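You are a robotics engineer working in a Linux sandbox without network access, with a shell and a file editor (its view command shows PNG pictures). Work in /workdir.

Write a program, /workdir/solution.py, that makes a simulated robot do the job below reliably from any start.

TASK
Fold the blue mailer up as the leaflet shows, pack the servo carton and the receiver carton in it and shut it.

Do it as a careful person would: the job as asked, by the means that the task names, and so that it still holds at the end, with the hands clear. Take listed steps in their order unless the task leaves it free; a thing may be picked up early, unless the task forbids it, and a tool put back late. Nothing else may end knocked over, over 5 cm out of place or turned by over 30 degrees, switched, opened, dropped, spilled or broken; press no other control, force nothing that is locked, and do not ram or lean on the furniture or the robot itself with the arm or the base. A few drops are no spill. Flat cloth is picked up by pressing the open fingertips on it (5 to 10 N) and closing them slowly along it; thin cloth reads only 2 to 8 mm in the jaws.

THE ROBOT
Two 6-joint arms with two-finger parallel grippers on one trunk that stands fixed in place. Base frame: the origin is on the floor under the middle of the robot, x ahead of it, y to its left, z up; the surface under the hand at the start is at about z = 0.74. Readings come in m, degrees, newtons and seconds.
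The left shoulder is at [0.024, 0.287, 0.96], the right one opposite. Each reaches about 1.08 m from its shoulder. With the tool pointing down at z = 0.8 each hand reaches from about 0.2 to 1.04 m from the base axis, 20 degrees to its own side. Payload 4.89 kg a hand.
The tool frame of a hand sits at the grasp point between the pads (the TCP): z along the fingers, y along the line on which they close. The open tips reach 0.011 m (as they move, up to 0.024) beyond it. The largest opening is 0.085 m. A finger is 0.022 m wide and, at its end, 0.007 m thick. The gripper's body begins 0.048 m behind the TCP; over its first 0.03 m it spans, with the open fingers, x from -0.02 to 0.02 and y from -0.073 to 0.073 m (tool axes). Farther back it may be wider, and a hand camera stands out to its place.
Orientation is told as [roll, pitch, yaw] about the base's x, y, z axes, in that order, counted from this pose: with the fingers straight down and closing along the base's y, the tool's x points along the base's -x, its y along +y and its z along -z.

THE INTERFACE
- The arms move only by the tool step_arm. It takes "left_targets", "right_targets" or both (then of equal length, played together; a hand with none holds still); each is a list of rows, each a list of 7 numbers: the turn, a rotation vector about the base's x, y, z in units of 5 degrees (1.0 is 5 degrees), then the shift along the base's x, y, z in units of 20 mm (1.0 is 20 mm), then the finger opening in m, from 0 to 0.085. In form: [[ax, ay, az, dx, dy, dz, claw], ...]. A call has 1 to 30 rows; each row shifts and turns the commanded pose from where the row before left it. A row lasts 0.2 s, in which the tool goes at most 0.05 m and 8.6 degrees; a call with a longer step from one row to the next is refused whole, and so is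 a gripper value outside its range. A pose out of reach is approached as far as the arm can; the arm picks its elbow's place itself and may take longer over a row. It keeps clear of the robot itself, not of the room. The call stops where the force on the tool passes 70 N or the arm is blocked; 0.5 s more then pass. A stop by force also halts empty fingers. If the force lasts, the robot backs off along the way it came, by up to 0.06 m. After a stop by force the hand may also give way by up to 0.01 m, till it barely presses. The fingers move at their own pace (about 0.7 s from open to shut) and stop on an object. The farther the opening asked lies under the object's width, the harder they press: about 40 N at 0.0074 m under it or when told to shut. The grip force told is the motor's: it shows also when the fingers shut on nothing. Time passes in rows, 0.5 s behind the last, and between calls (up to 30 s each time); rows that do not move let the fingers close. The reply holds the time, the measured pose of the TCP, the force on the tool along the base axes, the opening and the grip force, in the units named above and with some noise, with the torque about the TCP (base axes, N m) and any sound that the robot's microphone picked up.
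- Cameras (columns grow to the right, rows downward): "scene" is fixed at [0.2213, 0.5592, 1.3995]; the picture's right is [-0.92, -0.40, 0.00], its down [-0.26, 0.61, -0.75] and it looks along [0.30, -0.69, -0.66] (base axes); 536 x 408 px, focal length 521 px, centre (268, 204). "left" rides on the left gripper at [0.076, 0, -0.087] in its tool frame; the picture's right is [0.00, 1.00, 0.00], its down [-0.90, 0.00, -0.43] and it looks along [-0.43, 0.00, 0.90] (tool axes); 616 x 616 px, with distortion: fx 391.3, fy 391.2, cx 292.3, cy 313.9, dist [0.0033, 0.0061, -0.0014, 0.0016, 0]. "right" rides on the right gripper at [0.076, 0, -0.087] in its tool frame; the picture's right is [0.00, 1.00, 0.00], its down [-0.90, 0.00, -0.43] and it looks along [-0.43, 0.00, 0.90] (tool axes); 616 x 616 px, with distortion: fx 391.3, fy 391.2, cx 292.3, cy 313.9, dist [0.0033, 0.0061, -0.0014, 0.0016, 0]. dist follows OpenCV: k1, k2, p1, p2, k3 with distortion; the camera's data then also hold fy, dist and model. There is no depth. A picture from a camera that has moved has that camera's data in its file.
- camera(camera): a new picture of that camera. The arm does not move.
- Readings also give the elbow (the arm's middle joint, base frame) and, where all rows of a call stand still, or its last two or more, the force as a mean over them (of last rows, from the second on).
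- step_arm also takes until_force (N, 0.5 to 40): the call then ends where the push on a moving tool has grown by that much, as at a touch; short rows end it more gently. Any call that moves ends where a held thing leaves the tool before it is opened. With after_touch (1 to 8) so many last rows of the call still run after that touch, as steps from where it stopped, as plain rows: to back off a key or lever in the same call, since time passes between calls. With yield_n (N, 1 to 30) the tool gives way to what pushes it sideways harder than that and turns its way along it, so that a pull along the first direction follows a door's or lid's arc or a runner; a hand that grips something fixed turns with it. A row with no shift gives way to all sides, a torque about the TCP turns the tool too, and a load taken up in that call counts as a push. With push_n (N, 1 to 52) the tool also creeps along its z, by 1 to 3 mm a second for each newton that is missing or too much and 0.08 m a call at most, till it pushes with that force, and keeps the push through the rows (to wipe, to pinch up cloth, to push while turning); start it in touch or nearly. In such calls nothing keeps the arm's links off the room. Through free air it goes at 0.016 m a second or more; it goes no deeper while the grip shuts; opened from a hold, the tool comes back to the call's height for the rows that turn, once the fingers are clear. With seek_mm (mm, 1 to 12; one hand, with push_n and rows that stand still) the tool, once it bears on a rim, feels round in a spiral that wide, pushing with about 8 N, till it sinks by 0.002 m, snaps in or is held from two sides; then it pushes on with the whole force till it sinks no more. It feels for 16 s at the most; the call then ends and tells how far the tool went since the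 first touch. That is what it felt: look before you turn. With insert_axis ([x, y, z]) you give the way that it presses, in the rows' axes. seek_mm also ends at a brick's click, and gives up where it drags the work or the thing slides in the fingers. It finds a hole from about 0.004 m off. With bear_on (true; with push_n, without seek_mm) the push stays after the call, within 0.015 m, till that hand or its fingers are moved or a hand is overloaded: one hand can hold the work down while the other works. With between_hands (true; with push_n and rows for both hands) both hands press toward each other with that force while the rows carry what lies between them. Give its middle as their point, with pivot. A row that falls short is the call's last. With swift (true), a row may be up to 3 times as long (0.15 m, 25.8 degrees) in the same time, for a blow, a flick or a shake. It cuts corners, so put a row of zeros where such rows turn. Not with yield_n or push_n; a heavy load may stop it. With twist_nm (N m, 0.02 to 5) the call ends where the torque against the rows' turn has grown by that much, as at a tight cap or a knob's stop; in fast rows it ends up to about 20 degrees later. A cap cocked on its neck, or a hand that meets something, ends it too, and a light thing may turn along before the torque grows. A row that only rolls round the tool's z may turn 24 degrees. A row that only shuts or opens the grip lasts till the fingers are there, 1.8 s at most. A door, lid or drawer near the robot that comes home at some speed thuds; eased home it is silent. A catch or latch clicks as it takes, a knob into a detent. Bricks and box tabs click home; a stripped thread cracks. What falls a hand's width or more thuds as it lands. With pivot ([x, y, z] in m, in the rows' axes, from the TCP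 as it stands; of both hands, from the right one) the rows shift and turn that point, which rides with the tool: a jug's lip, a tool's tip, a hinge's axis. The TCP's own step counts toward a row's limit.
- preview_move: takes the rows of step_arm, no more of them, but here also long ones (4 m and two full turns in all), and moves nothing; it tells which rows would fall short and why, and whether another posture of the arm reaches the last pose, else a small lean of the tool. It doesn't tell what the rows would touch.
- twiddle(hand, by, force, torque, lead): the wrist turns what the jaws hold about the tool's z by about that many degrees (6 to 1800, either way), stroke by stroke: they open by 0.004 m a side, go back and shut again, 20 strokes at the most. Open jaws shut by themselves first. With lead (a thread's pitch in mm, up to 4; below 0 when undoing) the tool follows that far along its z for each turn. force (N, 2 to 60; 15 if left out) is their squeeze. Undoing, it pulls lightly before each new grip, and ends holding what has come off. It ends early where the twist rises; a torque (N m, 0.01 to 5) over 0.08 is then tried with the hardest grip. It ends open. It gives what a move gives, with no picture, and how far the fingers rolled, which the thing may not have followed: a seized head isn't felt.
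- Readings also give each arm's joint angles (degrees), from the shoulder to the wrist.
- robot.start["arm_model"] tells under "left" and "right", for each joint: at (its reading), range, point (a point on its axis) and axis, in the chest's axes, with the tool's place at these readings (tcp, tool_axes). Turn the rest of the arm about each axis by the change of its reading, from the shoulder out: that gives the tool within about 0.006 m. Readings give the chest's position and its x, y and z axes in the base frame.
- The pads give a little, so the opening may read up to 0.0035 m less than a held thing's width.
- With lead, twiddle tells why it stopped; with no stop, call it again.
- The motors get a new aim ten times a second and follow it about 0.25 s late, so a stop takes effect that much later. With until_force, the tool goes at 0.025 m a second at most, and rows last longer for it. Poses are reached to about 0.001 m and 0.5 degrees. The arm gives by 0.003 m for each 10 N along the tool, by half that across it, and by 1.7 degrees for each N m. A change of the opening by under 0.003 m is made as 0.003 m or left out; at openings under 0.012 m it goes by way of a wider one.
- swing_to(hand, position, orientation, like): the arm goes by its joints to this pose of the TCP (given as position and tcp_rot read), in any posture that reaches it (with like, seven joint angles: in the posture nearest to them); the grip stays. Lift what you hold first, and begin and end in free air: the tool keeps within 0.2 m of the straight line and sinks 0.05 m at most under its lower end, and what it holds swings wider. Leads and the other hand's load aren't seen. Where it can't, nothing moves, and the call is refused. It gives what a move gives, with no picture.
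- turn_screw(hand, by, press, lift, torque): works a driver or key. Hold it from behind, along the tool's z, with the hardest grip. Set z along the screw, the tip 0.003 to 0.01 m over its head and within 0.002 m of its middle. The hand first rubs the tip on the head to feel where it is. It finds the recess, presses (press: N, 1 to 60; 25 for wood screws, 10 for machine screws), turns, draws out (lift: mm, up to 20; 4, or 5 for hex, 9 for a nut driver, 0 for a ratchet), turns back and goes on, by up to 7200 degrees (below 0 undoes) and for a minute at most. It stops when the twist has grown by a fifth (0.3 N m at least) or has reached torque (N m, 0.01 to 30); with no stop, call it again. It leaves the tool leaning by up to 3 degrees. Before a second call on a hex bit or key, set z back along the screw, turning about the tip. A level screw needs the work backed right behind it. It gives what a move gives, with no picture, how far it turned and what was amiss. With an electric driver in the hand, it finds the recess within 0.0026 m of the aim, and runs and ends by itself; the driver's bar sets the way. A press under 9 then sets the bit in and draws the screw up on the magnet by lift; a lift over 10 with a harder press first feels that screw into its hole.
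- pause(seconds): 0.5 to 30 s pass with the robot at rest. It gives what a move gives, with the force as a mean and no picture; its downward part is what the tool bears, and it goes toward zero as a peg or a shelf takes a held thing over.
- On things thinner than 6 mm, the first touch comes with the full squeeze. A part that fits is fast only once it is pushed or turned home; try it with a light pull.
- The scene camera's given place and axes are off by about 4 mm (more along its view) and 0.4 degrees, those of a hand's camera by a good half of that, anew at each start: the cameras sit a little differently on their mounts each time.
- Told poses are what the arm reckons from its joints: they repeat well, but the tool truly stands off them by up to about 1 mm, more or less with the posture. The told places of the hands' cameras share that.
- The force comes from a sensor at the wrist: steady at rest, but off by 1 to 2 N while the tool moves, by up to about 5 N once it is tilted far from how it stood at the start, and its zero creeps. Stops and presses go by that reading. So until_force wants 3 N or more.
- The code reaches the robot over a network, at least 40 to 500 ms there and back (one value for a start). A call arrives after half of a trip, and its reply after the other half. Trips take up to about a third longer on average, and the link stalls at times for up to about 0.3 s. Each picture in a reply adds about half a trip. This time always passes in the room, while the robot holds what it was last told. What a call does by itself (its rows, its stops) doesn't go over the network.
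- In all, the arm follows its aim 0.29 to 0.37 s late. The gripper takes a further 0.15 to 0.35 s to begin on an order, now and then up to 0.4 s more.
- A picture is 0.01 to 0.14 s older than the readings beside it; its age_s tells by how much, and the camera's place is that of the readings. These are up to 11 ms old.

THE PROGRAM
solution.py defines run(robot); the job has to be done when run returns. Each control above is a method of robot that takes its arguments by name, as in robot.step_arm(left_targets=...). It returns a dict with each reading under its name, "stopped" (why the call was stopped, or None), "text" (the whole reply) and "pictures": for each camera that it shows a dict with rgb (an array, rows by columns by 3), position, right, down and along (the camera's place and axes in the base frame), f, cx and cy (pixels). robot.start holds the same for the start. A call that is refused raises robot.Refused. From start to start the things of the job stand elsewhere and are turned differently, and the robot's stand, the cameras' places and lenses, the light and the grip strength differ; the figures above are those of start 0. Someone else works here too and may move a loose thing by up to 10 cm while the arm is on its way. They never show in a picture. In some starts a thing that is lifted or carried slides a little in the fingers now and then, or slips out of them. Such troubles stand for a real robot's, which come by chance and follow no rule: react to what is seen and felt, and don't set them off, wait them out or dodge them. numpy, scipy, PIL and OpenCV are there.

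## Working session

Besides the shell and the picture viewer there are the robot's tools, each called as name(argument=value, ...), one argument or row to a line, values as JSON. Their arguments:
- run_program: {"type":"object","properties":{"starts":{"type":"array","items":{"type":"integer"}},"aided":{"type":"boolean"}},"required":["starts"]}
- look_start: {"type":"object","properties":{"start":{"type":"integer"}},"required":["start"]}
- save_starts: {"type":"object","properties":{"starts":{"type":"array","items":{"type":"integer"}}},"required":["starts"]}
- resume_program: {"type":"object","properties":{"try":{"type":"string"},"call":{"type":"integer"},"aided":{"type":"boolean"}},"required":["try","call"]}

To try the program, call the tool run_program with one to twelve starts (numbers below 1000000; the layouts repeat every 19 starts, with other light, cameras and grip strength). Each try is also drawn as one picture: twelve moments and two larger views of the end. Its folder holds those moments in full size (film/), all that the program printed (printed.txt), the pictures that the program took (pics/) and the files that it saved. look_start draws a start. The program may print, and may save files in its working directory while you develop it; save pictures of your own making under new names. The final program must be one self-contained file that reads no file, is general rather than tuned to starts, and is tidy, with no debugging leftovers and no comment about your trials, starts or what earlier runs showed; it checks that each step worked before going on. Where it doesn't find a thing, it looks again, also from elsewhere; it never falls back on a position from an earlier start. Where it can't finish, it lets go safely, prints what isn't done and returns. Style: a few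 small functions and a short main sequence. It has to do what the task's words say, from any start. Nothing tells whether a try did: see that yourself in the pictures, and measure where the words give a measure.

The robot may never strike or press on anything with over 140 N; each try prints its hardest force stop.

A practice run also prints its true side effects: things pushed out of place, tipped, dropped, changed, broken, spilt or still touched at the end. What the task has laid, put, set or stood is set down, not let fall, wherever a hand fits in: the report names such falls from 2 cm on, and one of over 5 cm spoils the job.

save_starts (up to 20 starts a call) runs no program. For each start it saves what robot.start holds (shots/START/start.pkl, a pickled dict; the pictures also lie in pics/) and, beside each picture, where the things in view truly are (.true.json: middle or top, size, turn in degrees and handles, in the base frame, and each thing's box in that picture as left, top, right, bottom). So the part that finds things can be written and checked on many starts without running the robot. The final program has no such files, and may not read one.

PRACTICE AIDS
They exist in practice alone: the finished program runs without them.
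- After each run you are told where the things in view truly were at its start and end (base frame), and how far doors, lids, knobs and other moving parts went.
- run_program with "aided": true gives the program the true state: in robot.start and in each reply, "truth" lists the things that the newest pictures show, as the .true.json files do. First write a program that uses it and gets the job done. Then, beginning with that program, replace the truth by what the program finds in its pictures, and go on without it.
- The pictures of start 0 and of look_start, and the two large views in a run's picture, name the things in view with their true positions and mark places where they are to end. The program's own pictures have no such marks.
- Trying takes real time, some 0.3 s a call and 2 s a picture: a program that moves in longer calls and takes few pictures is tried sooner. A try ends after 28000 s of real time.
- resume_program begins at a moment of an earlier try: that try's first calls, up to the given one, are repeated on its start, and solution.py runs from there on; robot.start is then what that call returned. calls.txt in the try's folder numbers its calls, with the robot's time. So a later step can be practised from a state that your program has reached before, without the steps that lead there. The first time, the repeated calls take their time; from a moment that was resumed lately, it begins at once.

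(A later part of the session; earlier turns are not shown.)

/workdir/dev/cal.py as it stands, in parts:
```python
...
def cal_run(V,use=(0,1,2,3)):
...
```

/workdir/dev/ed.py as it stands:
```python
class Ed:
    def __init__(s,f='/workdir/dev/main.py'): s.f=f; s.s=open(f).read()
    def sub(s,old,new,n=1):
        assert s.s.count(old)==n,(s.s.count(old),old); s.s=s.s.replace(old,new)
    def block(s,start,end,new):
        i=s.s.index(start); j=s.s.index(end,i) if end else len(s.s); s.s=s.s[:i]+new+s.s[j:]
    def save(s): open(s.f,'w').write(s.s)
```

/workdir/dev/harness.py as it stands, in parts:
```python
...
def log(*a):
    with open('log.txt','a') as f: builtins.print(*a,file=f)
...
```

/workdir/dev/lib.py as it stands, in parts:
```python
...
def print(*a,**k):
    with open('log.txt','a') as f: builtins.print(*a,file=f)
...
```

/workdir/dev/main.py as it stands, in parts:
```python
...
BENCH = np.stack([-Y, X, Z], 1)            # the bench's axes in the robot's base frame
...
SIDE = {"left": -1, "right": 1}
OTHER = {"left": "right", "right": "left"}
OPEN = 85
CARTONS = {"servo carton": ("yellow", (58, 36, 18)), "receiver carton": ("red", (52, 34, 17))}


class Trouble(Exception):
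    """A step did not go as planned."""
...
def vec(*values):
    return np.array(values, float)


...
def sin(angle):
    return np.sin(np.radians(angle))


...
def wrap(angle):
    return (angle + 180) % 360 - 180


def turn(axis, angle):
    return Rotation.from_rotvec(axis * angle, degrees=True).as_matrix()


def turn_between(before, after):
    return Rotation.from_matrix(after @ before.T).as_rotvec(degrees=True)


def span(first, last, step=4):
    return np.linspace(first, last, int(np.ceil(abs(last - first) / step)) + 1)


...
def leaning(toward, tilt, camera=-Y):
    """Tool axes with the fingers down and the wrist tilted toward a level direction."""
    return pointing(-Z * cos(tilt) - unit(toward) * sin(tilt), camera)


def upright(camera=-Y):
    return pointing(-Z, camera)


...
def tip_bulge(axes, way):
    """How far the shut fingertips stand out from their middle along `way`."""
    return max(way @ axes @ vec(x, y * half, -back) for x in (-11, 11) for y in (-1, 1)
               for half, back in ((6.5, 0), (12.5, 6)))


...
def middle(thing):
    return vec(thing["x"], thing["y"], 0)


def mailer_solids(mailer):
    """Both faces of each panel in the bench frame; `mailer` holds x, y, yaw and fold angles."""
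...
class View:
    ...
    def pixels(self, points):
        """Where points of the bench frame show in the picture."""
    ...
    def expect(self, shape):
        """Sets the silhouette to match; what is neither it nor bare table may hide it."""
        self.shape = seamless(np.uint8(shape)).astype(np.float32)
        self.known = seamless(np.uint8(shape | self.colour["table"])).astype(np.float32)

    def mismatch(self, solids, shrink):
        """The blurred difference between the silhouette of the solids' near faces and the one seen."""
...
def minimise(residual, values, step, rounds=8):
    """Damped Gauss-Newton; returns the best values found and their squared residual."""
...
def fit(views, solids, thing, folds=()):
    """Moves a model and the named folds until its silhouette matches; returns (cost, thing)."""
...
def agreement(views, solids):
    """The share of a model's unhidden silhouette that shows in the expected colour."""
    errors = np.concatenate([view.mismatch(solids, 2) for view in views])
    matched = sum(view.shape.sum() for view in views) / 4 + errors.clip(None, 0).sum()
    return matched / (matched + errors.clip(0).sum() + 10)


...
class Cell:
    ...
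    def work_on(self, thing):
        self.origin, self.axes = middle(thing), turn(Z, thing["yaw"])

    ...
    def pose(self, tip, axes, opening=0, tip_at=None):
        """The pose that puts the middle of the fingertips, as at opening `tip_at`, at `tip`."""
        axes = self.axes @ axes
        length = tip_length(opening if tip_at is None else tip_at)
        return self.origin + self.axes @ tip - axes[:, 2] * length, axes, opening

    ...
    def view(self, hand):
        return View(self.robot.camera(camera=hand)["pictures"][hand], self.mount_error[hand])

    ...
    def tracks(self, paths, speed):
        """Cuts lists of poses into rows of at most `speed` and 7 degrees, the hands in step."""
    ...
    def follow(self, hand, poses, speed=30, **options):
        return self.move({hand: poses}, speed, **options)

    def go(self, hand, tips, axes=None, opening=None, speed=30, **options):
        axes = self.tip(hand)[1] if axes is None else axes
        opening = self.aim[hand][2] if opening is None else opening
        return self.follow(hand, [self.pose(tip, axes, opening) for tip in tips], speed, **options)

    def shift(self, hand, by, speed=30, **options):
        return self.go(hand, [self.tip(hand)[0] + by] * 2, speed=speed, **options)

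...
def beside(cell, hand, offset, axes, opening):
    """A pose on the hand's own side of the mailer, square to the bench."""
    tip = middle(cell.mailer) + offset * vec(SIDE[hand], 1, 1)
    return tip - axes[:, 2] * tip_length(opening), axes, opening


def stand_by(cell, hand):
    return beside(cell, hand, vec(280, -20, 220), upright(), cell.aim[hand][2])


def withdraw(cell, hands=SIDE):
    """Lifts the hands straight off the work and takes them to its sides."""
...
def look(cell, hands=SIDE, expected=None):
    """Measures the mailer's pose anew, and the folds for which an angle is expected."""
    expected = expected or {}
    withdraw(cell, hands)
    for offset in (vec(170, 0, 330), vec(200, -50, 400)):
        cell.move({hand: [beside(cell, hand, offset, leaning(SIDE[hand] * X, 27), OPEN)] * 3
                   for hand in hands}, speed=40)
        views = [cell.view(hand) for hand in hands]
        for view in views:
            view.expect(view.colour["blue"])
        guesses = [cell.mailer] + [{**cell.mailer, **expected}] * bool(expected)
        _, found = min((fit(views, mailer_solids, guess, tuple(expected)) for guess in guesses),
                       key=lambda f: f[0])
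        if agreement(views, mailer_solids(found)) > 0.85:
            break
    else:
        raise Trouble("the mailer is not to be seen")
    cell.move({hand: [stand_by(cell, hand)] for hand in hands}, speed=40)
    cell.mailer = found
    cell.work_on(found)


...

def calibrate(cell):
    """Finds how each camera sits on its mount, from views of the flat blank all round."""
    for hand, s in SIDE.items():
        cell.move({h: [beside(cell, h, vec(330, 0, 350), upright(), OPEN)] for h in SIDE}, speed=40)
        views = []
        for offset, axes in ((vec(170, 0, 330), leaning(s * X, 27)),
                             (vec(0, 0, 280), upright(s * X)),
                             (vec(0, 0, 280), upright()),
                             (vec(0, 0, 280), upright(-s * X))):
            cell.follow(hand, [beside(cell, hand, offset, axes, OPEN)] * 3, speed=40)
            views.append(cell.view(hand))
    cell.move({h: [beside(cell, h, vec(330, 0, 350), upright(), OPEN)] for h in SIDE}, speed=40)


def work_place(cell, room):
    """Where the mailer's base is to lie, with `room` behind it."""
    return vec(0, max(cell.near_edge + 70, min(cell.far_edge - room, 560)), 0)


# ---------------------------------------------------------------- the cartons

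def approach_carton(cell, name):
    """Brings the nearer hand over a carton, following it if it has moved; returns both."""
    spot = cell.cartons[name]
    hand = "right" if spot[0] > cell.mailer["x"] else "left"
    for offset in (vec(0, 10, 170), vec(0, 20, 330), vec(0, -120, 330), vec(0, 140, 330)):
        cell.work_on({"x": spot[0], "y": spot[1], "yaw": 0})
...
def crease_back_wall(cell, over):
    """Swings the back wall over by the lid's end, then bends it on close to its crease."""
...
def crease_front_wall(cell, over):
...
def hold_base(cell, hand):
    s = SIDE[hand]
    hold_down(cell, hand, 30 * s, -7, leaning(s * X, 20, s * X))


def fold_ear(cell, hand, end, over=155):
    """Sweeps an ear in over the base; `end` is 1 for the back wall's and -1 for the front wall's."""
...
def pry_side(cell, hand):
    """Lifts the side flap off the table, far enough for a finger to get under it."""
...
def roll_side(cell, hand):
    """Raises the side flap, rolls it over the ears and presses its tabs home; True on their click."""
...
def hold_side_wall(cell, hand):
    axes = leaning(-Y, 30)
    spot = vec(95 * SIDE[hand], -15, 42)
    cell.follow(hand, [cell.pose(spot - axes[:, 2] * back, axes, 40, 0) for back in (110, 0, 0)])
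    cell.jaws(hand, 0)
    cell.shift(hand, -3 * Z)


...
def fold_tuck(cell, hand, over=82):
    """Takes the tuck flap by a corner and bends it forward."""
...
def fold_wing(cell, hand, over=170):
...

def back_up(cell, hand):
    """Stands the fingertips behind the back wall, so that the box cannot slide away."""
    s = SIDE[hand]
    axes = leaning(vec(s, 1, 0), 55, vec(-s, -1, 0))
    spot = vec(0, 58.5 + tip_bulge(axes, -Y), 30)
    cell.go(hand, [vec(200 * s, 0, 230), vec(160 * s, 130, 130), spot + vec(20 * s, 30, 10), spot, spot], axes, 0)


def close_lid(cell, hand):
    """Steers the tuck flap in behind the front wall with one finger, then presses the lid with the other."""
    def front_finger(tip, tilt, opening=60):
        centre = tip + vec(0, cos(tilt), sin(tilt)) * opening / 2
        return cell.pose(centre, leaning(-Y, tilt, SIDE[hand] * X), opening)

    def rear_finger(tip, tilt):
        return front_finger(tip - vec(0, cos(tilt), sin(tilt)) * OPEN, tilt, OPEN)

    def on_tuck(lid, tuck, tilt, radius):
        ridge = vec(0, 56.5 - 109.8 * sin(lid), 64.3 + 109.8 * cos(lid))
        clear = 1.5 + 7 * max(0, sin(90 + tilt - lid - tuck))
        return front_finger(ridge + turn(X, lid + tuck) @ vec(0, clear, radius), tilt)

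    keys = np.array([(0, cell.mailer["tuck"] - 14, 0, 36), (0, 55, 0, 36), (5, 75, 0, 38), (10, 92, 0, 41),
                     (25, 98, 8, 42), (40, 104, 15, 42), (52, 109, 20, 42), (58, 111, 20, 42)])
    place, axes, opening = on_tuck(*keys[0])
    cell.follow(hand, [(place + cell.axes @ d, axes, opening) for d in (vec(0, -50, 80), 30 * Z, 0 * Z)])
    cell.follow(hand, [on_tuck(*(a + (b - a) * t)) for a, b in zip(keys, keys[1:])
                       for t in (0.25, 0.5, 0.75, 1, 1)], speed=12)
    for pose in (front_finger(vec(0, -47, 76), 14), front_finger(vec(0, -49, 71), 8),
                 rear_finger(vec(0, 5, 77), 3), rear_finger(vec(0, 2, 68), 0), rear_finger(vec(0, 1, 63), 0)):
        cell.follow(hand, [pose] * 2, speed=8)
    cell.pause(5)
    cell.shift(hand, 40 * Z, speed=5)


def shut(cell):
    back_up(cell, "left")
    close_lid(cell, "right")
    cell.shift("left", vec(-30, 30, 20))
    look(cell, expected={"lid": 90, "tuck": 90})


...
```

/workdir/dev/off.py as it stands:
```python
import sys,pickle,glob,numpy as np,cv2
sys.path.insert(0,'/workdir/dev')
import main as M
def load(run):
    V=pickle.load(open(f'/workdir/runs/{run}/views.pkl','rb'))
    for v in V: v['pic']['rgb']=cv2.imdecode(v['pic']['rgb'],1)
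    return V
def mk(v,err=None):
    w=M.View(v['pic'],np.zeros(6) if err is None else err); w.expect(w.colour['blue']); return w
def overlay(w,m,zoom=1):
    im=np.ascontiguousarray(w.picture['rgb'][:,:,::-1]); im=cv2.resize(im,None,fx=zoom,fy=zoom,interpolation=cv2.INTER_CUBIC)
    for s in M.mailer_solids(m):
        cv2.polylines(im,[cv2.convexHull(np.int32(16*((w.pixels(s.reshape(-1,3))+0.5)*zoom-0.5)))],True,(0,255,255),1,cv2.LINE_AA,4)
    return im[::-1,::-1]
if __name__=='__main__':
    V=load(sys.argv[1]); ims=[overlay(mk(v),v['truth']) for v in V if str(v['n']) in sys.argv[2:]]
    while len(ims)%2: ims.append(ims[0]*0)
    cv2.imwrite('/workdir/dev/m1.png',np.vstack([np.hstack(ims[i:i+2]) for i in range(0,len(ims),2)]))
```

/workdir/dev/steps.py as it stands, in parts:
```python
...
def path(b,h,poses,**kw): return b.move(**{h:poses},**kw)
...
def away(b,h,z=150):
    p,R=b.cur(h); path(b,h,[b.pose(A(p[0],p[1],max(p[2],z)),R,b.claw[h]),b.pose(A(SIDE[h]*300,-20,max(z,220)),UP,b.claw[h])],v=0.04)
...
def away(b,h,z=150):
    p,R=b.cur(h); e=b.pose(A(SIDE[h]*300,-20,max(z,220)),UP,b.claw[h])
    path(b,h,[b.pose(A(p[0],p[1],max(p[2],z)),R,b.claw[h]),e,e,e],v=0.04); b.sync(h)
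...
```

```bash
cd /workdir; tail -24 runs/040_start1/log.txt | cut -c1-200; sed -n 277,294p dev/steps.py
```

```text
#1 t=559.4 start r:(300.5,-21.1,220.8) F(-0.0,-0.2,0.0) o40 l:(-298.4,-20.2,220.1) F(-0.5,0.1,-0.6) o0 F=90 B=89 Lwing=93 Rwing=92 |M0,0,1 y-88 t0 
#4 t=566.4 stop r:(300.4,-20.7,220.6) F(0.5,-0.5,0.1) o40 l:(0.7,68.3,29.4) F(-0.9,0.0,0.0) o0 F=90 B=89 Lwing=93 Rwing=92 |M0,0,1 y-88 t0 
#6 t=572.7 (0, 55, 0, 36) r:(0.8,60.4,198.3) F(-0.1,0.2,-0.1) o60 l:(0.5,68.2,29.4) F(-0.5,-0.4,0.0) o0 F=90 B=89 Lwing=93 Rwing=92 |M0,0,1 y-88 t0 
#7 t=574.5 (5, 75, 0, 38) r:(0.6,39.8,182.6) F(0.6,0.2,1.3) o60 l:(0.5,68.2,29.4) F(-0.6,-0.2,0.0) o0 F=90 B=91 lid=6 Lwing=93 Rwing=92 |M1,-0,1 y-88 t0 
#8 t=576.4 (10, 92, 0, 41) r:(0.6,27.2,165.2) F(0.0,0.3,2.7) o60 l:(0.5,68.2,29.4) F(-0.8,-0.4,0.1) o0 F=90 B=91 lid=11 Lwing=93 Rwing=92 |M1,-0,1 y-88 t0 
#9 t=578.2 (25, 98, 8, 42) r:(0.3,3.4,147.0) F(-0.9,0.0,2.8) o61 l:(0.5,68.2,29.4) F(-0.6,-0.3,0.2) o0 F=90 B=91 lid=27 Lwing=93 Rwing=92 |M0,0,1 y-88 t0 
#10 t=580.1 (40, 104, 15, 42) r:(0.1,-11.3,123.8) F(-0.2,-0.8,2.9) o61 l:(0.5,68.3,29.5) F(-0.8,0.1,0.1) o0 F=90 B=91 lid=41 Lwing=93 Rwing=91 |M0,4,1 y-88 t0 
#11 t=581.9 (52, 109, 20, 42) r:(0.2,-18.4,102.7) F(1.2,-1.8,2.4) o61 l:(0.4,68.6,29.6) F(-0.8,1.3,0.4) o0 F=90 B=91 lid=54 Lwing=93 Rwing=91 |M0,4,1 y-88 t0 
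#12 t=583.7 (58, 111, 20, 42) r:(0.3,-18.3,92.0) F(-0.3,-2.8,2.6) o61 l:(0.4,68.8,29.7) F(-0.5,1.8,0.8) o0 F=90 B=91 lid=59 Lwing=93 Rwing=91 |M0,5,1 y-88 t0 
#13 t=585.9 down r:(0.8,-17.7,84.1) F(0.6,-1.3,3.5) o60 l:(0.4,68.7,29.6) F(-1.0,1.7,0.4) o0 F=90 B=91 lid=60 Lwing=93 Rwing=91 |M0,4,1 y-88 t0 
#14 t=587.1 down r:(0.4,-18.6,77.3) F(0.3,-0.7,6.3) o60 l:(0.4,68.6,29.5) F(-1.2,1.4,-0.1) o0 F=89 B=91 lid=70 Lwing=93 Rwing=91 |M0,4,1 y-88 t0 
#15 t=588.8 down r:(0.3,-36.7,73.1) F(-0.7,1.4,3.0) o85 l:(0.5,68.2,29.4) F(-1.3,-0.6,0.5) o0 F=89 B=91 lid=76 Lwing=93 Rwing=91 |M-0,-1,1 y-88 t0 
#16 t=590.6 down r:(0.3,-61.9,70.1) F(0.2,1.2,2.6) o85 l:(0.6,68.2,29.4) F(-1.2,-0.4,0.2) o0 F=89 B=91 lid=83 Lwing=93 Rwing=91 |M0,-24,1 y-88 t0 
#17 t=592.0 down r:(0.2,-71.5,65.9) F(-0.1,1.4,3.0) o85 l:(0.6,68.2,29.4) F(-1.0,-0.6,0.5) o0 F=89 B=91 lid=88 Lwing=93 Rwing=91 |M1,-33,1 y-88 t0 
#18 t=593.2 down r:(0.4,-72.2,63.0) F(0.3,-0.0,4.6) o85 l:(0.6,68.2,29.5) F(-1.1,-0.6,0.3) o0 F=89 B=91 lid=91 Lwing=93 Rwing=91 |M1,-33,1 y-88 t0 
#19 t=598.9  r:(0.4,-72.2,63.0) F(0.2,0.3,4.5) o85 l:(0.6,68.2,29.5) F(-1.3,-0.5,0.2) o0 F=89 B=91 lid=91 Lwing=93 Rwing=91 |M1,-33,1 y-88 t0 
#20 t=601.8 off r:(0.0,-72.5,101.3) F(-0.2,0.0,-0.5) o85 l:(0.6,68.3,29.4) F(-1.1,-0.5,0.1) o0 F=89 B=91 lid=91 Lwing=93 Rwing=91 |M1,-33,1 y-88 t0 
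#21 t=612.5  r:(0.0,-72.5,101.3) F(-0.1,0.2,-0.6) o85 l:(0.5,68.3,29.4) F(-1.2,-0.7,0.2) o0 F=89 B=91 lid=91 Lwing=93 Rwing=91 |M1,-33,1 y-88 t0 
#25 t=622.0 end r:(299.6,12.6,218.7) F(-0.3,-0.4,-0.2) o85 l:(-300.5,13.0,219.4) F(-0.6,0.6,-0.2) o0 F=89 B=91 lid=91 Lwing=93 Rwing=91 |M0,0,1 y-88 t0 
def backstop(b,h):
    s=SIDE[h]; R=lean(A(s,1,0),55,A(-s,-1,0)); p=A(0,58+reach(R,-Y)+0.5,30)
    path(b,h,[b.pose(q,R,0) for q in (A(s*200,0,230),A(s*160,130,130),p+A(s*20,30,10),p,p)])
def shut(b,h):
    def ridge(phi): return A(0,56.5-109.8*sind(phi),64.3+109.8*cosd(phi))
    def front(p,tilt,o=60):
        R=lean(-Y,tilt,SIDE[h]*X); return b.pose(p+A(0,cosd(tilt),sind(tilt))*o/2,R,o/1000)
    def rear(p,tilt,o): return front(p-A(0,cosd(tilt),sind(tilt))*o,tilt,o)
    def on_tuck(phi,tau,tilt,r=42):
        a=phi+tau; n=A(0,cosd(a),sind(a))
        return front(ridge(phi)+r*A(0,-sind(a),cosd(a))+n*(1.5+7*max(0,sind(90+tilt-a))),tilt)
    p,R,o=on_tuck(0,40,0,36); path(b,h,[(p+A(-0.05,0,0.08),R,o),(p+A(0,0,0.03),R,o),(p,R,o)])
    K=[(0,40,0,36),(0,55,0,36),(5,75,0,38),(10,92,0,41),(25,98,8,42),(40,104,15,42),(52,109,20,42),(58,111,20,42)]
    for k0,k1 in zip(K,K[1:]):
        path(b,h,[on_tuck(*(A(*k0)+(A(*k1)-A(*k0))*t)) for t in (0.25,0.5,0.75,1,1)],v=0.012); b.log(str(k1))
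    for P in (front(A(0,-47,76),14),front(A(0,-49,71),8),rear(A(0,5,75),3,85),rear(A(0,-20,70),0,85),rear(A(0,-30,66),0,85),rear(A(0,-30,63),0,85)):
        path(b,h,[P,P],v=0.008); b.log('down')
    b.pause(5); b.log(); by(b,h,Z*40,v=0.005); b.log('off'); b.pause(10); b.log()
```

```bash
cd /workdir/dev; cat > ev.py <<'E'
from off import *
from cal import cal_run
import itertools,time
np.set_printoptions(suppress=True,precision=1)
rng=np.random.default_rng(0)
short=lambda n:(n[0].upper()+''.join(w[0] for w in n.split()[1:]) if ' ' in n else n)
def looks(V):
    L=[v for v in V if v['who'].endswith('look>view')]; out=[]
    for v in L:
        if out and out[-1][-1]['n']==v['n']-1: out[-1].append(v)
        else: out.append([v])
    return out
def nominal(T):
    g={}
    for k,v in T.items():
        if k in('x','y','yaw'): continue
        if 'ear' in k: g[k]=88 if v>45 else (-25 if T.get(k.split()[1],0)>80 else 0)
        elif k in('front','back'): g[k]=0 if v<20 else 45 if v<65 else 90
        elif 'outer' in k: g[k]=90*(v>45)
        elif 'top' in k: g[k]=81*(v>45)
        elif 'inner' in k: g[k]=98*(v>45)
        elif 'wing' in k: g[k]=92*(v>45)
        elif k=='tuck': g[k]=52*(v>25)
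        elif k=='lid': g[k]=52*(v>25)
    return g
if __name__=='__main__':
  for run in sys.argv[1:]:
    V=load(run); errs=cal_run(V,(0,1,3))[0]; print(run)
    for L in looks(V):
        T=L[-1]['truth']; g=nominal(T); W=[mk(v,errs[v['hand']]) for v in L]
        g.update(x=T['x']+rng.normal()*3,y=T['y']+rng.normal()*3,yaw=T['yaw']+rng.normal())
        locked=g.get('left outer',0)+g.get('right outer',0)
        out=f"#{L[-1]['n']} {''.join(v['hand'][0] for v in L):2s} {L[0]['who'].split('>')[-3][:10]:10s}"
        for free in ([],['back','lid'] if not locked else ['lid'],['back','lid','front']if not locked else ['lid','tuck']):
            if not g['back']: free=[]
            c,m=M.fit(W,M.mailer_solids,g,tuple(free))
            out+=f" | a{M.agreement(W,M.mailer_solids(m)):.2f} ({m['x']-T['x']:.1f},{m['y']-T['y']:.1f},{M.wrap(m['yaw']-T['yaw']):.1f}) "+' '.join(f"{short(k)}{m[k]-T[k]:+.0f}" for k in free)
        print(out)
E
time python ev.py 045_start9 045_start16
```

```text
045_start9
#55 lr raise_wall | a0.99 (-0.6,-0.3,0.3)  | a0.99 (-0.6,-0.3,0.3)  | a0.99 (-0.6,-0.3,0.3) 
#61 r  grab_front | a0.99 (-0.4,-0.2,0.3)  | a0.99 (-0.4,-0.2,0.3)  | a0.99 (-0.4,-0.2,0.3) 
#86 l  tip_base   | a0.96 (-1.3,3.6,0.7)  | a0.96 (-1.3,3.6,0.7)  | a0.96 (-1.3,3.6,0.7) 
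#104 lr raise_wall | a0.98 (-0.6,3.5,0.4)  | a0.98 (-0.4,3.3,0.3) back+1 lid+1 | a0.99 (-0.5,1.6,0.3) back-1 lid+2 front-1
#110 r  raise_wall | a0.98 (1.2,3.4,-0.4)  | a0.98 (1.0,3.2,-0.4) back+4 lid+1 | a0.99 (1.1,2.3,-0.2) back+4 lid-0 front-2
#122 r  raise_wall | a0.91 (-2.7,-2.3,0.7)  | a0.98 (0.6,2.4,0.0) back+1 lid+0 | a0.99 (0.7,0.0,0.2) back-1 lid+3 front+1
#133 lr raise_wall | a0.91 (-0.3,-2.3,-0.2)  | a0.96 (-0.5,2.1,-0.2) back+1 lid-1 | a0.96 (-0.7,1.9,-0.2) back-0 lid+1 front+9
#140 l  fold_ears  | a0.95 (-1.2,1.1,0.6)  | a0.98 (-2.3,4.6,1.3) back+2 lid-2 | a0.98 (-2.3,4.4,1.2) back+2 lid-2 front+2
#155 lr fold_ears  | a0.96 (-1.4,6.7,1.0)  | a0.98 (-2.0,0.9,0.5) back-2 lid+3 | a0.98 (-1.6,0.6,0.7) back-1 lid+2 front+1
#162 r  fold_ears  | a0.98 (1.8,8.7,-1.5)  | a0.99 (-0.0,0.9,-0.1) back-0 lid+1 | a0.99 (-0.0,1.2,-0.1) back+0 lid+1 front+3
#177 lr fold_ears  | a0.96 (-1.1,7.9,0.8)  | a0.99 (-1.4,1.4,0.5) back-1 lid+2 | a0.99 (-1.8,1.5,0.3) back-1 lid+2 front+19
#184 l  lock_sides | a0.97 (-3.8,13.0,3.5)  | a0.99 (-1.1,1.7,0.3) back-1 lid+2 | a0.99 (-1.1,1.7,0.3) back-1 lid+2 front+5
#222 lr lock_sides | a0.98 (-1.1,5.2,-0.3)  | a0.97 (-1.0,3.8,-0.1) lid-2 | a0.97 (-1.0,3.8,-0.2) lid-2 tuck+0
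#229 r  lock_sides | a0.98 (0.1,4.5,-0.9)  | a0.98 (-0.1,3.7,-0.8) lid-1 | a0.98 (-0.2,3.7,-0.8) lid-2 tuck+1
#277 lr lock_sides | a0.96 (-0.9,4.2,0.2)  | a0.97 (-1.1,6.9,0.1) lid+1 | a0.97 (-1.0,7.3,0.1) lid+2 tuck-3
#282 lr pack       | a0.96 (-0.7,4.3,0.2)  | a0.97 (-0.7,6.6,0.2) lid+1 | a0.98 (-0.8,7.1,0.2) lid+2 tuck-4
#310 lr pack       | a0.93 (-0.8,4.1,0.1)  | a0.95 (-0.7,7.0,0.2) lid+1 | a0.96 (-0.7,7.2,0.2) lid+2 tuck-4
#329 lr fold_lid_f | a0.90 (-0.7,3.7,0.3)  | a0.92 (-0.8,7.0,0.2) lid+1 | a0.92 (-0.9,7.1,0.1) lid+2 tuck-4
#336 r  fold_lid_f | a0.90 (-2.3,2.4,-0.4)  | a0.93 (-1.8,6.3,-0.3) lid+2 | a0.93 (-1.5,6.8,-0.1) lid+3 tuck-4
#347 r  fold_lid_f | a0.89 (-1.4,4.9,-0.1)  | a0.90 (-1.5,6.6,-0.1) lid+3 | a0.91 (-1.4,7.2,0.3) lid+4 tuck-6
#359 lr fold_lid_f | a0.90 (-0.8,6.2,0.8)  | a0.90 (-1.1,7.0,0.7) lid+2 | a0.91 (-1.1,7.5,0.6) lid+3 tuck-6
#364 lr fold_lid_f | a0.90 (-0.9,5.8,0.8)  | a0.90 (-1.0,6.6,0.7) lid+2 | a0.91 (-1.2,7.2,0.7) lid+3 tuck-7
#371 l  fold_lid_f | a0.92 (0.0,6.2,1.3)  | a0.93 (-0.0,7.0,1.3) lid+2 | a0.94 (-0.0,7.5,0.9) lid+3 tuck-6
#383 lr fold_lid_f | a0.89 (-1.2,5.7,0.4)  | a0.90 (-1.1,6.3,0.6) lid+2 | a0.91 (-1.4,7.3,0.4) lid+3 tuck-7
#400 lr shut       | a0.95 (0.4,-0.1,-0.2)  | a0.95 (0.3,0.8,-0.2) lid+2 | a0.96 (0.3,0.0,-0.3) lid+2 tuck-1
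045_start16
#55 lr raise_wall | a0.99 (1.1,1.0,-0.0)  | a0.99 (1.1,1.0,-0.0)  | a0.99 (1.1,1.0,-0.0) 
#62 r  grab_front | a0.99 (-0.4,1.1,-0.0)  | a0.99 (-0.4,1.1,-0.0)  | a0.99 (-0.4,1.1,-0.0) 
#85 l  tip_base   | a0.95 (-0.3,0.9,-0.5)  | a0.95 (-0.3,0.9,-0.5)  | a0.95 (-0.3,0.9,-0.5) 
#103 lr raise_wall | a0.98 (1.2,4.2,-0.2)  | a0.99 (1.2,3.9,-0.2) back+1 lid+1 | a0.99 (1.1,3.2,-0.2) back+1 lid+1 front-1
#109 r  raise_wall | a0.98 (1.3,4.5,-0.9)  | a0.98 (0.8,4.0,-0.7) back+4 lid-3 | a0.99 (0.8,3.5,-0.6) back+3 lid-1 front-2
#121 r  raise_wall | a0.93 (-1.4,-0.7,0.2)  | a0.98 (0.8,3.7,-0.3) back+1 lid-0 | a0.98 (0.5,1.8,0.0) back-1 lid+1 front+0
#132 lr raise_wall | a0.93 (1.2,-0.7,0.1)  | a0.97 (1.1,2.5,0.1) back+0 lid+1 | a0.98 (1.2,2.3,0.1) back+0 lid+1 front+2
#139 l  fold_ears  | a0.96 (1.9,3.2,0.3)  | a0.98 (0.9,5.6,0.8) back+4 lid-3 | a0.98 (1.2,5.5,0.7) back+3 lid-2 front+0
#154 lr fold_ears  | a0.96 (0.6,7.8,0.2)  | a0.98 (1.0,1.7,-0.1) back-1 lid+2 | a0.99 (1.1,1.5,-0.0) back-1 lid+2 front+1
#160 r  fold_ears  | a0.97 (2.7,10.7,-2.4)  | a0.99 (0.3,2.1,-0.6) back-0 lid+1 | a0.99 (0.5,1.4,-0.4) back-1 lid+2 front+2
#175 lr fold_ears  | a0.96 (0.9,8.6,0.2)  | a0.98 (0.9,2.2,-0.4) back-1 lid+2 | a0.98 (1.1,2.0,-0.2) back-1 lid+2 front+38
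#182 l  lock_sides | a0.97 (-1.3,14.6,3.0)  | a0.99 (1.8,3.5,-0.0) back+0 lid+2 | a0.99 (1.7,3.4,-0.1) back+0 lid+2 front+4
#220 lr lock_sides | a0.98 (1.6,6.4,-0.9)  | a0.97 (1.7,5.2,-0.7) lid-1 | a0.97 (1.8,5.1,-0.7) lid-1 tuck-0
#227 r  lock_sides | a0.98 (0.7,6.2,-1.6)  | a0.98 (0.6,5.4,-1.4) lid-1 | a0.98 (0.3,5.4,-1.4) lid-2 tuck+1
#271 lr lock_sides | a0.95 (1.4,4.0,-0.2)  | a0.97 (1.6,7.3,-0.2) lid+2 | a0.98 (1.5,7.9,-0.2) lid+3 tuck-5
#276 lr pack       | a0.95 (1.7,3.7,-0.2)  | a0.97 (1.7,7.1,-0.3) lid+2 | a0.98 (1.8,7.4,-0.2) lid+3 tuck-4
#294 lr pack       | a0.93 (1.6,3.9,-0.2)  | a0.95 (1.5,7.1,-0.2) lid+2 | a0.96 (1.6,7.9,-0.2) lid+3 tuck-5
#313 lr fold_lid_f | a0.90 (1.4,3.8,-0.2)  | a0.93 (1.6,7.5,-0.2) lid+2 | a0.93 (1.5,8.1,-0.2) lid+3 tuck-5
#320 r  fold_lid_f | a0.90 (-2.1,4.6,-0.8)  | a0.93 (-1.5,8.3,-0.6) lid+2 | a0.93 (-1.4,8.7,-0.4) lid+3 tuck-3
#331 r  fold_lid_f | a0.90 (-1.4,7.1,-0.6)  | a0.91 (-1.4,9.5,-0.5) lid+3 | a0.92 (-1.2,9.8,-0.1) lid+4 tuck-7
#343 lr fold_lid_f | a0.89 (0.9,6.2,0.2)  | a0.90 (0.8,7.4,0.2) lid+2 | a0.91 (0.8,8.1,0.0) lid+4 tuck-7
#348 lr fold_lid_f | a0.89 (0.7,6.2,0.1)  | a0.90 (0.7,7.4,0.2) lid+2 | a0.91 (0.7,8.1,0.1) lid+4 tuck-7
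#355 l  fold_lid_f | a0.92 (4.1,6.7,0.5)  | a0.93 (4.3,8.4,0.6) lid+3 | a0.93 (4.0,8.6,0.2) lid+3 tuck-6
#367 lr fold_lid_f | a0.89 (1.7,6.7,0.4)  | a0.89 (1.5,7.9,0.4) lid+2 | a0.91 (1.8,8.7,0.3) lid+4 tuck-7
#384 lr shut       | a0.95 (1.5,1.1,-0.2)  | a0.95 (1.6,1.6,-0.2) lid+1 | a0.95 (1.6,1.3,-0.3) lid+1 tuck-3
real	0m51.113s
user	0m52.997s
sys	0m0.327s
```

```bash
cd /workdir/dev; cat > ov.py <<'E'
from ev import *
run=sys.argv[1]; V=load(run); errs=cal_run(V,(0,1,3))[0]; ims=[]
for v in V:
    if str(v['n']) in sys.argv[2:]:
        w=mk(v,errs[v['hand']]); S=M.mailer_solids(v['truth']); p=w.pixels(np.vstack([s.reshape(-1,3) for s in S])); c=(p.min(0)+p.max(0))/2; h=(p.max(0)-p.min(0)).max()/2+12
        z=700/(2*h); A=np.array([[-z,0,350+z*c[0]],[0,-z,350+z*c[1]]])
        im=cv2.warpAffine(np.ascontiguousarray(w.picture['rgb'][:,:,::-1]),A,(700,700),flags=cv2.INTER_CUBIC)
        mask=cv2.warpAffine(w.shape,A,(700,700),flags=cv2.INTER_LINEAR)>0.5
        cv2.drawContours(im,cv2.findContours(np.uint8(mask),cv2.RETR_LIST,cv2.CHAIN_APPROX_NONE)[0],-1,(0,0,255),1)
        for f in S:
            near=f[np.linalg.norm(f[:,0]-w.place,axis=1).argmin()]
            cv2.polylines(im,[cv2.convexHull(np.int32(16*(w.pixels(near)@A[:,:2].T+A[:,2])))],True,(0,255,255),1,cv2.LINE_AA,4)
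        ims.append(im)
cv2.imwrite('m1.png',np.hstack(ims))
E
python ov.py 045_start9 281 282
```

```text
(no output)
```

View /workdir/dev/m1.png

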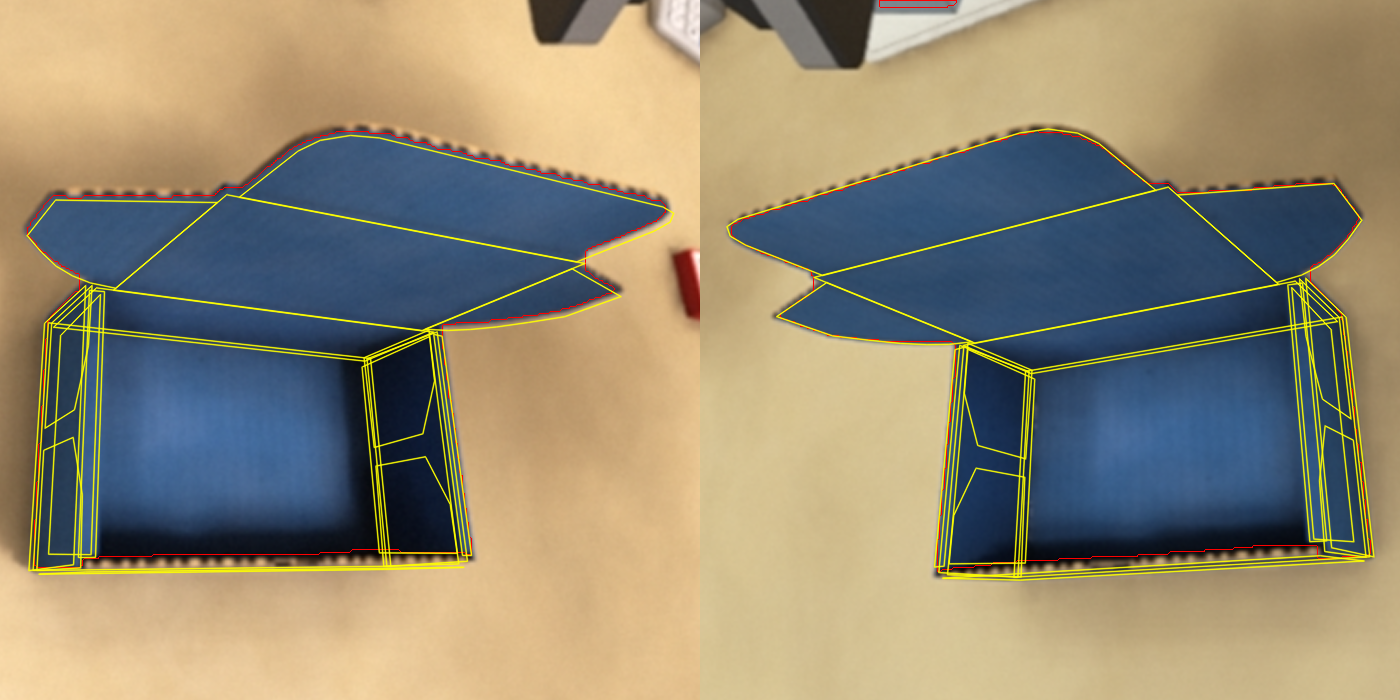

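```bash
cd /workdir/dev; cat > t1.py <<'E'
from ev import *
for run in sys.argv[1:]:
    V=load(run); P=None; out=run
    for L in looks(V):
        T=L[-1]['truth']
        if P: out+=f" | {''.join(v['hand'][0] for v in L)} {L[0]['who'].split('>')[-3][:6]} {T['x']-P['x']:.1f},{T['y']-P['y']:.1f},{M.wrap(T['yaw']-P['yaw']):.1f}"
        P=T
    print(out)
E
python t1.py 045_start9 045_start16; cd ..; grep -E "Trouble|EXC|edges|#[0-9]+ .*\[" runs/045_start4/log.txt | cut -c1-250 | tail -8;  tail -5 runs/045_start0/log.txt | cut -c1-330
```

```text
045_start9 | r grab_f 0.4,0.0,-0.0 | l tip_ba 124.8,-68.0,-40.7 | lr raise_ -0.6,12.2,-0.3 | r raise_ 0.1,0.3,0.1 | r raise_ -0.1,0.1,-0.2 | lr raise_ -1.5,3.4,1.4 | l fold_e -5.4,2.2,1.4 | lr fold_e 0.4,0.8,-0.4 | r fold_e -0.5,0.2,0.5 | lr fold_e 0.5,-0.2,-0.5 | l lock_s -0.5,0.8,0.3 | lr lock_s 0.5,1.2,-0.3 | r lock_s -0.4,-0.2,0.4 | lr lock_s 0.4,1.2,-0.4 | lr pack 0.0,0.0,0.0 | lr pack 0.0,0.0,0.0 | lr fold_l 0.0,0.0,0.0 | r fold_l 0.0,0.6,0.1 | r fold_l 0.0,0.7,-0.1 | lr fold_l -0.0,-0.4,0.0 | lr fold_l 0.0,0.0,0.0 | l fold_l -0.0,0.6,-0.0 | lr fold_l 0.0,0.4,0.0 | lr shut 1.0,-5.0,0.0
045_start16 | r grab_f 0.1,0.2,0.1 | l tip_ba -89.0,-98.6,-121.8 | lr raise_ -1.0,38.9,-0.4 | r raise_ 0.3,0.2,-0.1 | r raise_ -0.1,0.1,-0.2 | lr raise_ -1.1,2.8,0.7 | l fold_e -1.0,1.2,1.1 | lr fold_e 0.0,0.8,-0.1 | r fold_e 0.2,0.2,0.1 | lr fold_e -0.2,0.8,-0.1 | l lock_s -0.0,-0.3,0.0 | lr lock_s 0.0,1.3,-0.0 | r lock_s 0.0,0.2,0.1 | lr lock_s 0.0,0.8,-0.1 | lr pack 0.0,0.0,0.0 | lr pack 0.0,0.0,0.0 | lr fold_l 0.0,0.0,0.0 | r fold_l 0.0,0.4,-0.1 | r fold_l -0.3,0.3,0.1 | lr fold_l 0.2,0.3,0.0 | lr fold_l 0.0,0.0,0.0 | l fold_l -0.0,1.2,-0.3 | lr fold_l 0.0,-0.2,-0.7 | lr shut 0.3,-6.4,0.3
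edges 260.0 755.0 {'x': np.float64(70.0), 'y': np.float64(400.0), 'yaw': 25} {'servo carton': array([-238.3,  433.4,    0. ]), 'receiver carton': array([464.9, 378.9,   0. ])}
#43 t81 look[lr] raise_walls (70,402,23) a0.98 cpu0 err(1.8,2.0,0.2)  | true 
#50 t94 look[r] grab_front_wall (71,401,23) a0.99 cpu0 err(2.3,1.4,0.6)  | true 
!! #69 Trouble the front wall is not in the fingers in check_wall_held
EXC Trouble('the front wall is not in the fingers') [('raise_walls', 723), ('start_creases', 680), ('grab_front_wall', 623), ('check_wall_held', 629)]
== #133 t316 real255 done raise_walls
#140 t331 look[l] fold_ears (-6,465,5) a0.98 cpu0 err(-1.8,5.1,1.7)  | true Lbe=-30 back=90 front=87 Rfe=-25 Lfe=-25 Rbe=-30
   #146 fold_ears>fold_ear ["left hand out of reach, approached as far as the arm can: row 5 (row 5: the arm would meet the robot's body; short by 0.019 m and 1.0 degrees)"]
!! #146 Trouble a pose is out of reach in move
EXC Trouble('a pose is out of reach') [('fold_ears', 765), ('fold_ear', 752), ('follow', 380), ('move', 372)]
```

```bash
cd /workdir/dev; python - <<'E'
from ed import Ed
e=Ed()
e.block('def back_up(cell, hand):','def shut(cell):','''def back_up(cell, hand):
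    """Stands the fingertips behind the back wall, so that the box cannot slide away."""
    s = SIDE[hand]
    axes = leaning(vec(s, 1, 0), 55, vec(-s, -1, 0))
    spot = vec(0, 54.5 + tip_bulge(axes, -Y), 30)
    cell.go(hand, [vec(200 * s, 0, 230), vec(160 * s, 130, 130), spot + vec(20 * s, 30, 10)], axes, 0)
    cell.go(hand, [spot] * 2, speed=8)


def close_lid(cell, hand):
    """Steers the tuck flap in behind the front wall with one finger while the other lowers the lid."""
    hinge = vec(0, 56.5, 64.3)

    def rear_finger(tip, tilt, opening=60):
        return cell.pose(tip - turn(X, tilt) @ Y * opening / 2, leaning(-Y, tilt, SIDE[hand] * X), opening)

    def on_tuck(lid, tuck, radius):
        depth = radius * sin(tuck) + 2.5
        tilt = max(0, lid - np.degrees(np.arccos(depth / 60)))
        clear = 1.5 + 7 * max(0, sin(90 + tilt - lid - tuck))
        front = hinge + turn(X, lid) @ (109.8 * Z + turn(X, tuck) @ vec(0, clear, radius))
        return front + 60 * turn(X, tilt) @ Y, tilt

    keys = np.array([(0, 38, 36), (0, 55, 36), (5, 75, 38), (10, 92, 41), (25, 100, 42),
                     (40, 108, 41), (52, 115, 39), (60, 116, 37), (68, 112, 34)], float)
    keys[:, 0] = np.maximum(keys[:, 0], min(cell.mailer["lid"], 48))
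    place, axes, opening = rear_finger(*on_tuck(*keys[0]))
    cell.follow(hand, [(place + cell.axes @ d, axes, opening) for d in (vec(0, -50, 80), 30 * Z, 0 * Z)])
    cell.follow(hand, [rear_finger(*on_tuck(*(a + (b - a) * t))) for a, b in zip(keys, keys[1:])
                       for t in span(0, 1, 0.25)[1:]], speed=12)
    tip, tilt = on_tuck(*keys[-1])
    cell.follow(hand, [rear_finger(tip, tilt * (1 - t), 60 + 25 * t) for t in span(0, 1, 0.2) for _ in range(2)])
    cell.follow(hand, [rear_finger(hinge + turn(X, a) @ (tip - hinge), 0, OPEN) for a in span(0, 25.5)], speed=5)
    cell.pause(5)
    cell.shift(hand, 40 * Z, speed=5)


''')
e.sub('''def shut(cell):
''','''def shut(cell):
    cell.mailer.setdefault("lid", 0)
''')
e.block('def calibrate(cell):','def work_place','''def calibrate(cell):
    """Finds how each camera sits on its mount, from views of the flat blank all round."""
    views = []
    for hand, s in SIDE.items():
        cell.move({h: [beside(cell, h, vec(330, 0, 350), upright(), OPEN)] for h in SIDE}, speed=40)
        for offset, axes in ((LOOKOUT, leaning(s * X, 27)), (280 * Z, upright(s * X)), (280 * Z, upright(-s * X))):
            cell.follow(hand, [beside(cell, hand, offset, axes, OPEN)] * 3, speed=40)
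            views.append(cell.view(hand))
            views[-1].expect(views[-1].colour["blue"])
    cell.move({h: [beside(cell, h, vec(330, 0, 350), upright(), OPEN)] for h in SIDE}, speed=40)
    _, blank = fit(views, mailer_solids, cell.mailer)
    values = np.r_[blank["x"], blank["y"], blank["yaw"], np.zeros(12)]
    for shrink in (7, 3):
        def residual(values):
            cell.mount_error["left"][:], cell.mount_error["right"][:] = values[3:9], values[9:]
            cell.mailer = dict(zip(("x", "y", "yaw"), values))
            solids = mailer_solids(cell.mailer)
            return np.concatenate([view.mismatch(solids, shrink) for view in views] + [0.6 * values[3:] / shrink])

        values, _ = minimise(residual, values, 0.5)
        residual(values)
    if min(agreement([view], mailer_solids(cell.mailer)) for view in views) < 0.96:
        raise Trouble("the views of the blank disagree")


''')
e.sub('''OPEN = 85
''','''OPEN = 85
LOOKOUT = np.array([170, -90, 320])        # from the mailer's middle to a hand that looks at it
''')
e.sub('for offset in (vec(170, 0, 330), vec(200, -50, 400)):','for offset in (LOOKOUT, vec(200, -50, 400)):')
e.save()
E
cat > dry.py <<'E'
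import re,numpy as np,main as M
from harness import log
class Fake(M.Cell):
    def __init__(s,robot,y,yaw):
        super().__init__(robot); s.mailer={'x':0,'y':y,'yaw':yaw,'front':49,'back':42,'tuck':52,'lid':0}; s.work_on(s.mailer); s.home=dict(s.aim); s.rec=[]
        s.reading=dict(s.reading,text='click')
    def move(s,paths,speed=30,resumes=0,**o):
        for h,t in s.tracks(paths,60).items(): s.rec+=[(h,p) for p in t]; s.aim[h]=t[-1]
    def pause(s,t): pass
def check(robot,name,f,y,yaw=0):
    c=Fake(robot,y,yaw)
    for h in M.SIDE: c.aim[h]=M.stand_by(c,h)
    f(c); out=[]
    for h in M.SIDE:
        P=[p for hh,p in c.rec if hh==h]
        if not P: continue
        P=[M.stand_by(c,h)]+[P[i] for i in np.linspace(0,len(P)-1,min(29,len(P))).astype(int)]
        rows=[[float(v) for v in (*M.BENCH@M.turn_between(a[1],b[1])/5,*M.BENCH@(b[0]-a[0])/20,0.05)] for a,b in zip([c.home[h]]+P,P)]
        try: t=robot.preview_move(**{h+'_targets':rows})['text']
        except Exception as e: t='EXC '+str(e)[:100]
        if 'short' in t and 'row' in t or 'EXC' in t:
            k=re.search(r'row (\d+)',t); p=P[int(k[1])-1][0]-M.middle(c.mailer) if k else ''
            out.append(f"{h[0]} {p} {' '.join(t.split())[:150]}")
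    if out: log(y,yaw,name,*out)
def run(robot):
    M.press=lambda *a,**k:True
    for y in (440,470,500):
      for yaw in (-5,5):
        for h in M.SIDE:
            check(robot,'ears',lambda c:(M.fold_ear(c,h,1),M.fold_ear(c,h,-1)),y,yaw)
            check(robot,'ear front',lambda c:(M.fold_ear(c,h,-1)),y,yaw)
            check(robot,'side',lambda c:(M.pry_side(c,h),M.roll_side(c,h)),y,yaw)
            check(robot,'holds',lambda c:(M.hold_base(c,h),M.withdraw(c),M.hold_side_wall(c,h)),y,yaw)
            check(robot,'wing',lambda c:M.fold_wing(c,h),y,yaw)
        check(robot,'tuck',lambda c:M.fold_tuck(c,'right'),y,yaw)
        check(robot,'shut',lambda c:(M.back_up(c,'left'),M.close_lid(c,'right')),y,yaw)
        check(robot,'walls',lambda c:(M.crease_back_wall(c,163),M.crease_front_wall(c,161)),y,yaw)
    for y in (380,400,430):
        check(robot,'look',lambda c:c.move({h:[M.beside(c,h,M.LOOKOUT,M.leaning(M.SIDE[h]*M.X,27),85)] for h in M.SIDE}),y)
    log('done')
E
cat > ../solution.py <<'E'
import sys; sys.path.insert(0,'/workdir/dev')
from dry import run
E
```

```text
(no output)
```

run_program(
  starts=[0],
  aided=true,
)

```text
start 0: the program ran to its end; ended at 20 s after 102 calls; force stops 0; side effects: none; picture: runs/046_start0/film.png
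truly, at the start (base frame, m): blue mailer middle [0.491, -0.07, 0.741], turned 157.0 degrees; servo carton middle [0.455, 0.192, 0.749], turned -44.0 degrees; blue mailer inside top [0.489, -0.073, 0.743], turned 157.0 degrees; receiver carton middle [0.545, -0.372, 0.748], turned 70.0 degrees; blue mailer left lid wing middle [0.524, -0.274, 0.741], turned to 0.0 degrees (shut 90.0, open 0.0); blue mailer tuck flap middle [0.39, -0.306, 0.741], turned to -0.0 degrees (shut 90.0, open 0.0); blue mailer lid middle [0.423, -0.23, 0.741], turned to -0.0 degrees (shut 90.0, open 0.0); blue mailer left back ear middle [0.567, -0.197, 0.741], turned to 0.0 degrees (shut 90.0, open 0.0); blue mailer back wall middle [0.456, -0.151, 0.741], turned to -0.0 degrees (shut 90.0, open 0.0); blue mailer front wall middle [0.525, 0.011, 0.741], turned to 0.0 degrees (shut 90.0, open 0.0); blue mailer right front ear middle [0.415, 0.057, 0.741], turned to -0.0 degrees (shut 90.0, open 0.0); blue mailer left wall top middle [0.643, -0.134, 0.741], turned to 0.0 degrees (shut 90.0, open 0.0); blue mailer left outer wall middle [0.611, -0.121, 0.741], turned to -0.0 degrees (shut 90.0, open 0.0); blue mailer left inner wall middle [0.674, -0.148, 0.741], turned to 0.0 degrees (shut 90.0, open 0.0); blue mailer right lid wing middle [0.321, -0.187, 0.741], turned to 0.0 degrees (shut 90.0, open 0.0); blue mailer left front ear middle [0.635, -0.037, 0.741], turned to -0.0 degrees (shut 90.0, open 0.0)
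truly, at the end (base frame, m): blue mailer middle [0.491, -0.07, 0.741], turned 157.0 degrees; servo carton middle [0.455, 0.192, 0.749], turned -44.0 degrees; blue mailer inside top [0.489, -0.073, 0.743], turned 157.0 degrees; receiver carton middle [0.545, -0.372, 0.748], turned 70.0 degrees; blue mailer left lid wing middle [0.524, -0.274, 0.741], turned to 0.0 degrees (shut 90.0, open 0.0); blue mailer tuck flap middle [0.39, -0.306, 0.741], turned to -0.0 degrees (shut 90.0, open 0.0); blue mailer lid middle [0.423, -0.23, 0.741], turned to -0.0 degrees (shut 90.0, open 0.0); blue mailer left back ear middle [0.567, -0.197, 0.741], turned to 0.0 degrees (shut 90.0, open 0.0); blue mailer back wall middle [0.456, -0.151, 0.741], turned to -0.0 degrees (shut 90.0, open 0.0); blue mailer front wall middle [0.525, 0.011, 0.741], turned to 0.0 degrees (shut 90.0, open 0.0); blue mailer right front ear middle [0.415, 0.057, 0.741], turned to -0.0 degrees (shut 90.0, open 0.0); blue mailer left wall top middle [0.643, -0.134, 0.741], turned to 0.0 degrees (shut 90.0, open 0.0); blue mailer left outer wall middle [0.611, -0.121, 0.741], turned to -0.0 degrees (shut 90.0, open 0.0); blue mailer left inner wall middle [0.674, -0.148, 0.741], turned to 0.0 degrees (shut 90.0, open 0.0); blue mailer right lid wing middle [0.321, -0.187, 0.741], turned to 0.0 degrees (shut 90.0, open 0.0); blue mailer left front ear middle [0.635, -0.037, 0.741], turned to -0.0 degrees (shut 90.0, open 0.0)
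truly, parts that move: blue mailer left lid wing turns from 90 (shut) to 0 (open) degrees: 0 at the start, 0 to 0 on the way, 0 at the end; blue mailer tuck flap turns from 90 (shut) to 0 (open) degrees: -0 at the start, -0 to -0 on the way, -0 at the end; blue mailer lid turns from 90 (shut) to 0 (open) degrees: -0 at the start, -0 to -0 on the way, -0 at the end; blue mailer left back ear turns from 90 (shut) to 0 (open) degrees: 0 at the start, 0 to 0 on the way, 0 at the end; blue mailer back wall turns from 90 (shut) to 0 (open) degrees: -0 at the start, -0 to -0 on the way, -0 at the end; blue mailer front wall turns from 90 (shut) to 0 (open) degrees: 0 at the start, 0 to 0 on the way, 0 at the end; blue mailer right front ear turns from 90 (shut) to 0 (open) degrees: -0 at the start, -0 to -0 on the way, -0 at the end; blue mailer left wall top turns from 90 (shut) to 0 (open) degrees: 0 at the start, 0 to 0 on the way, 0 at the end
```

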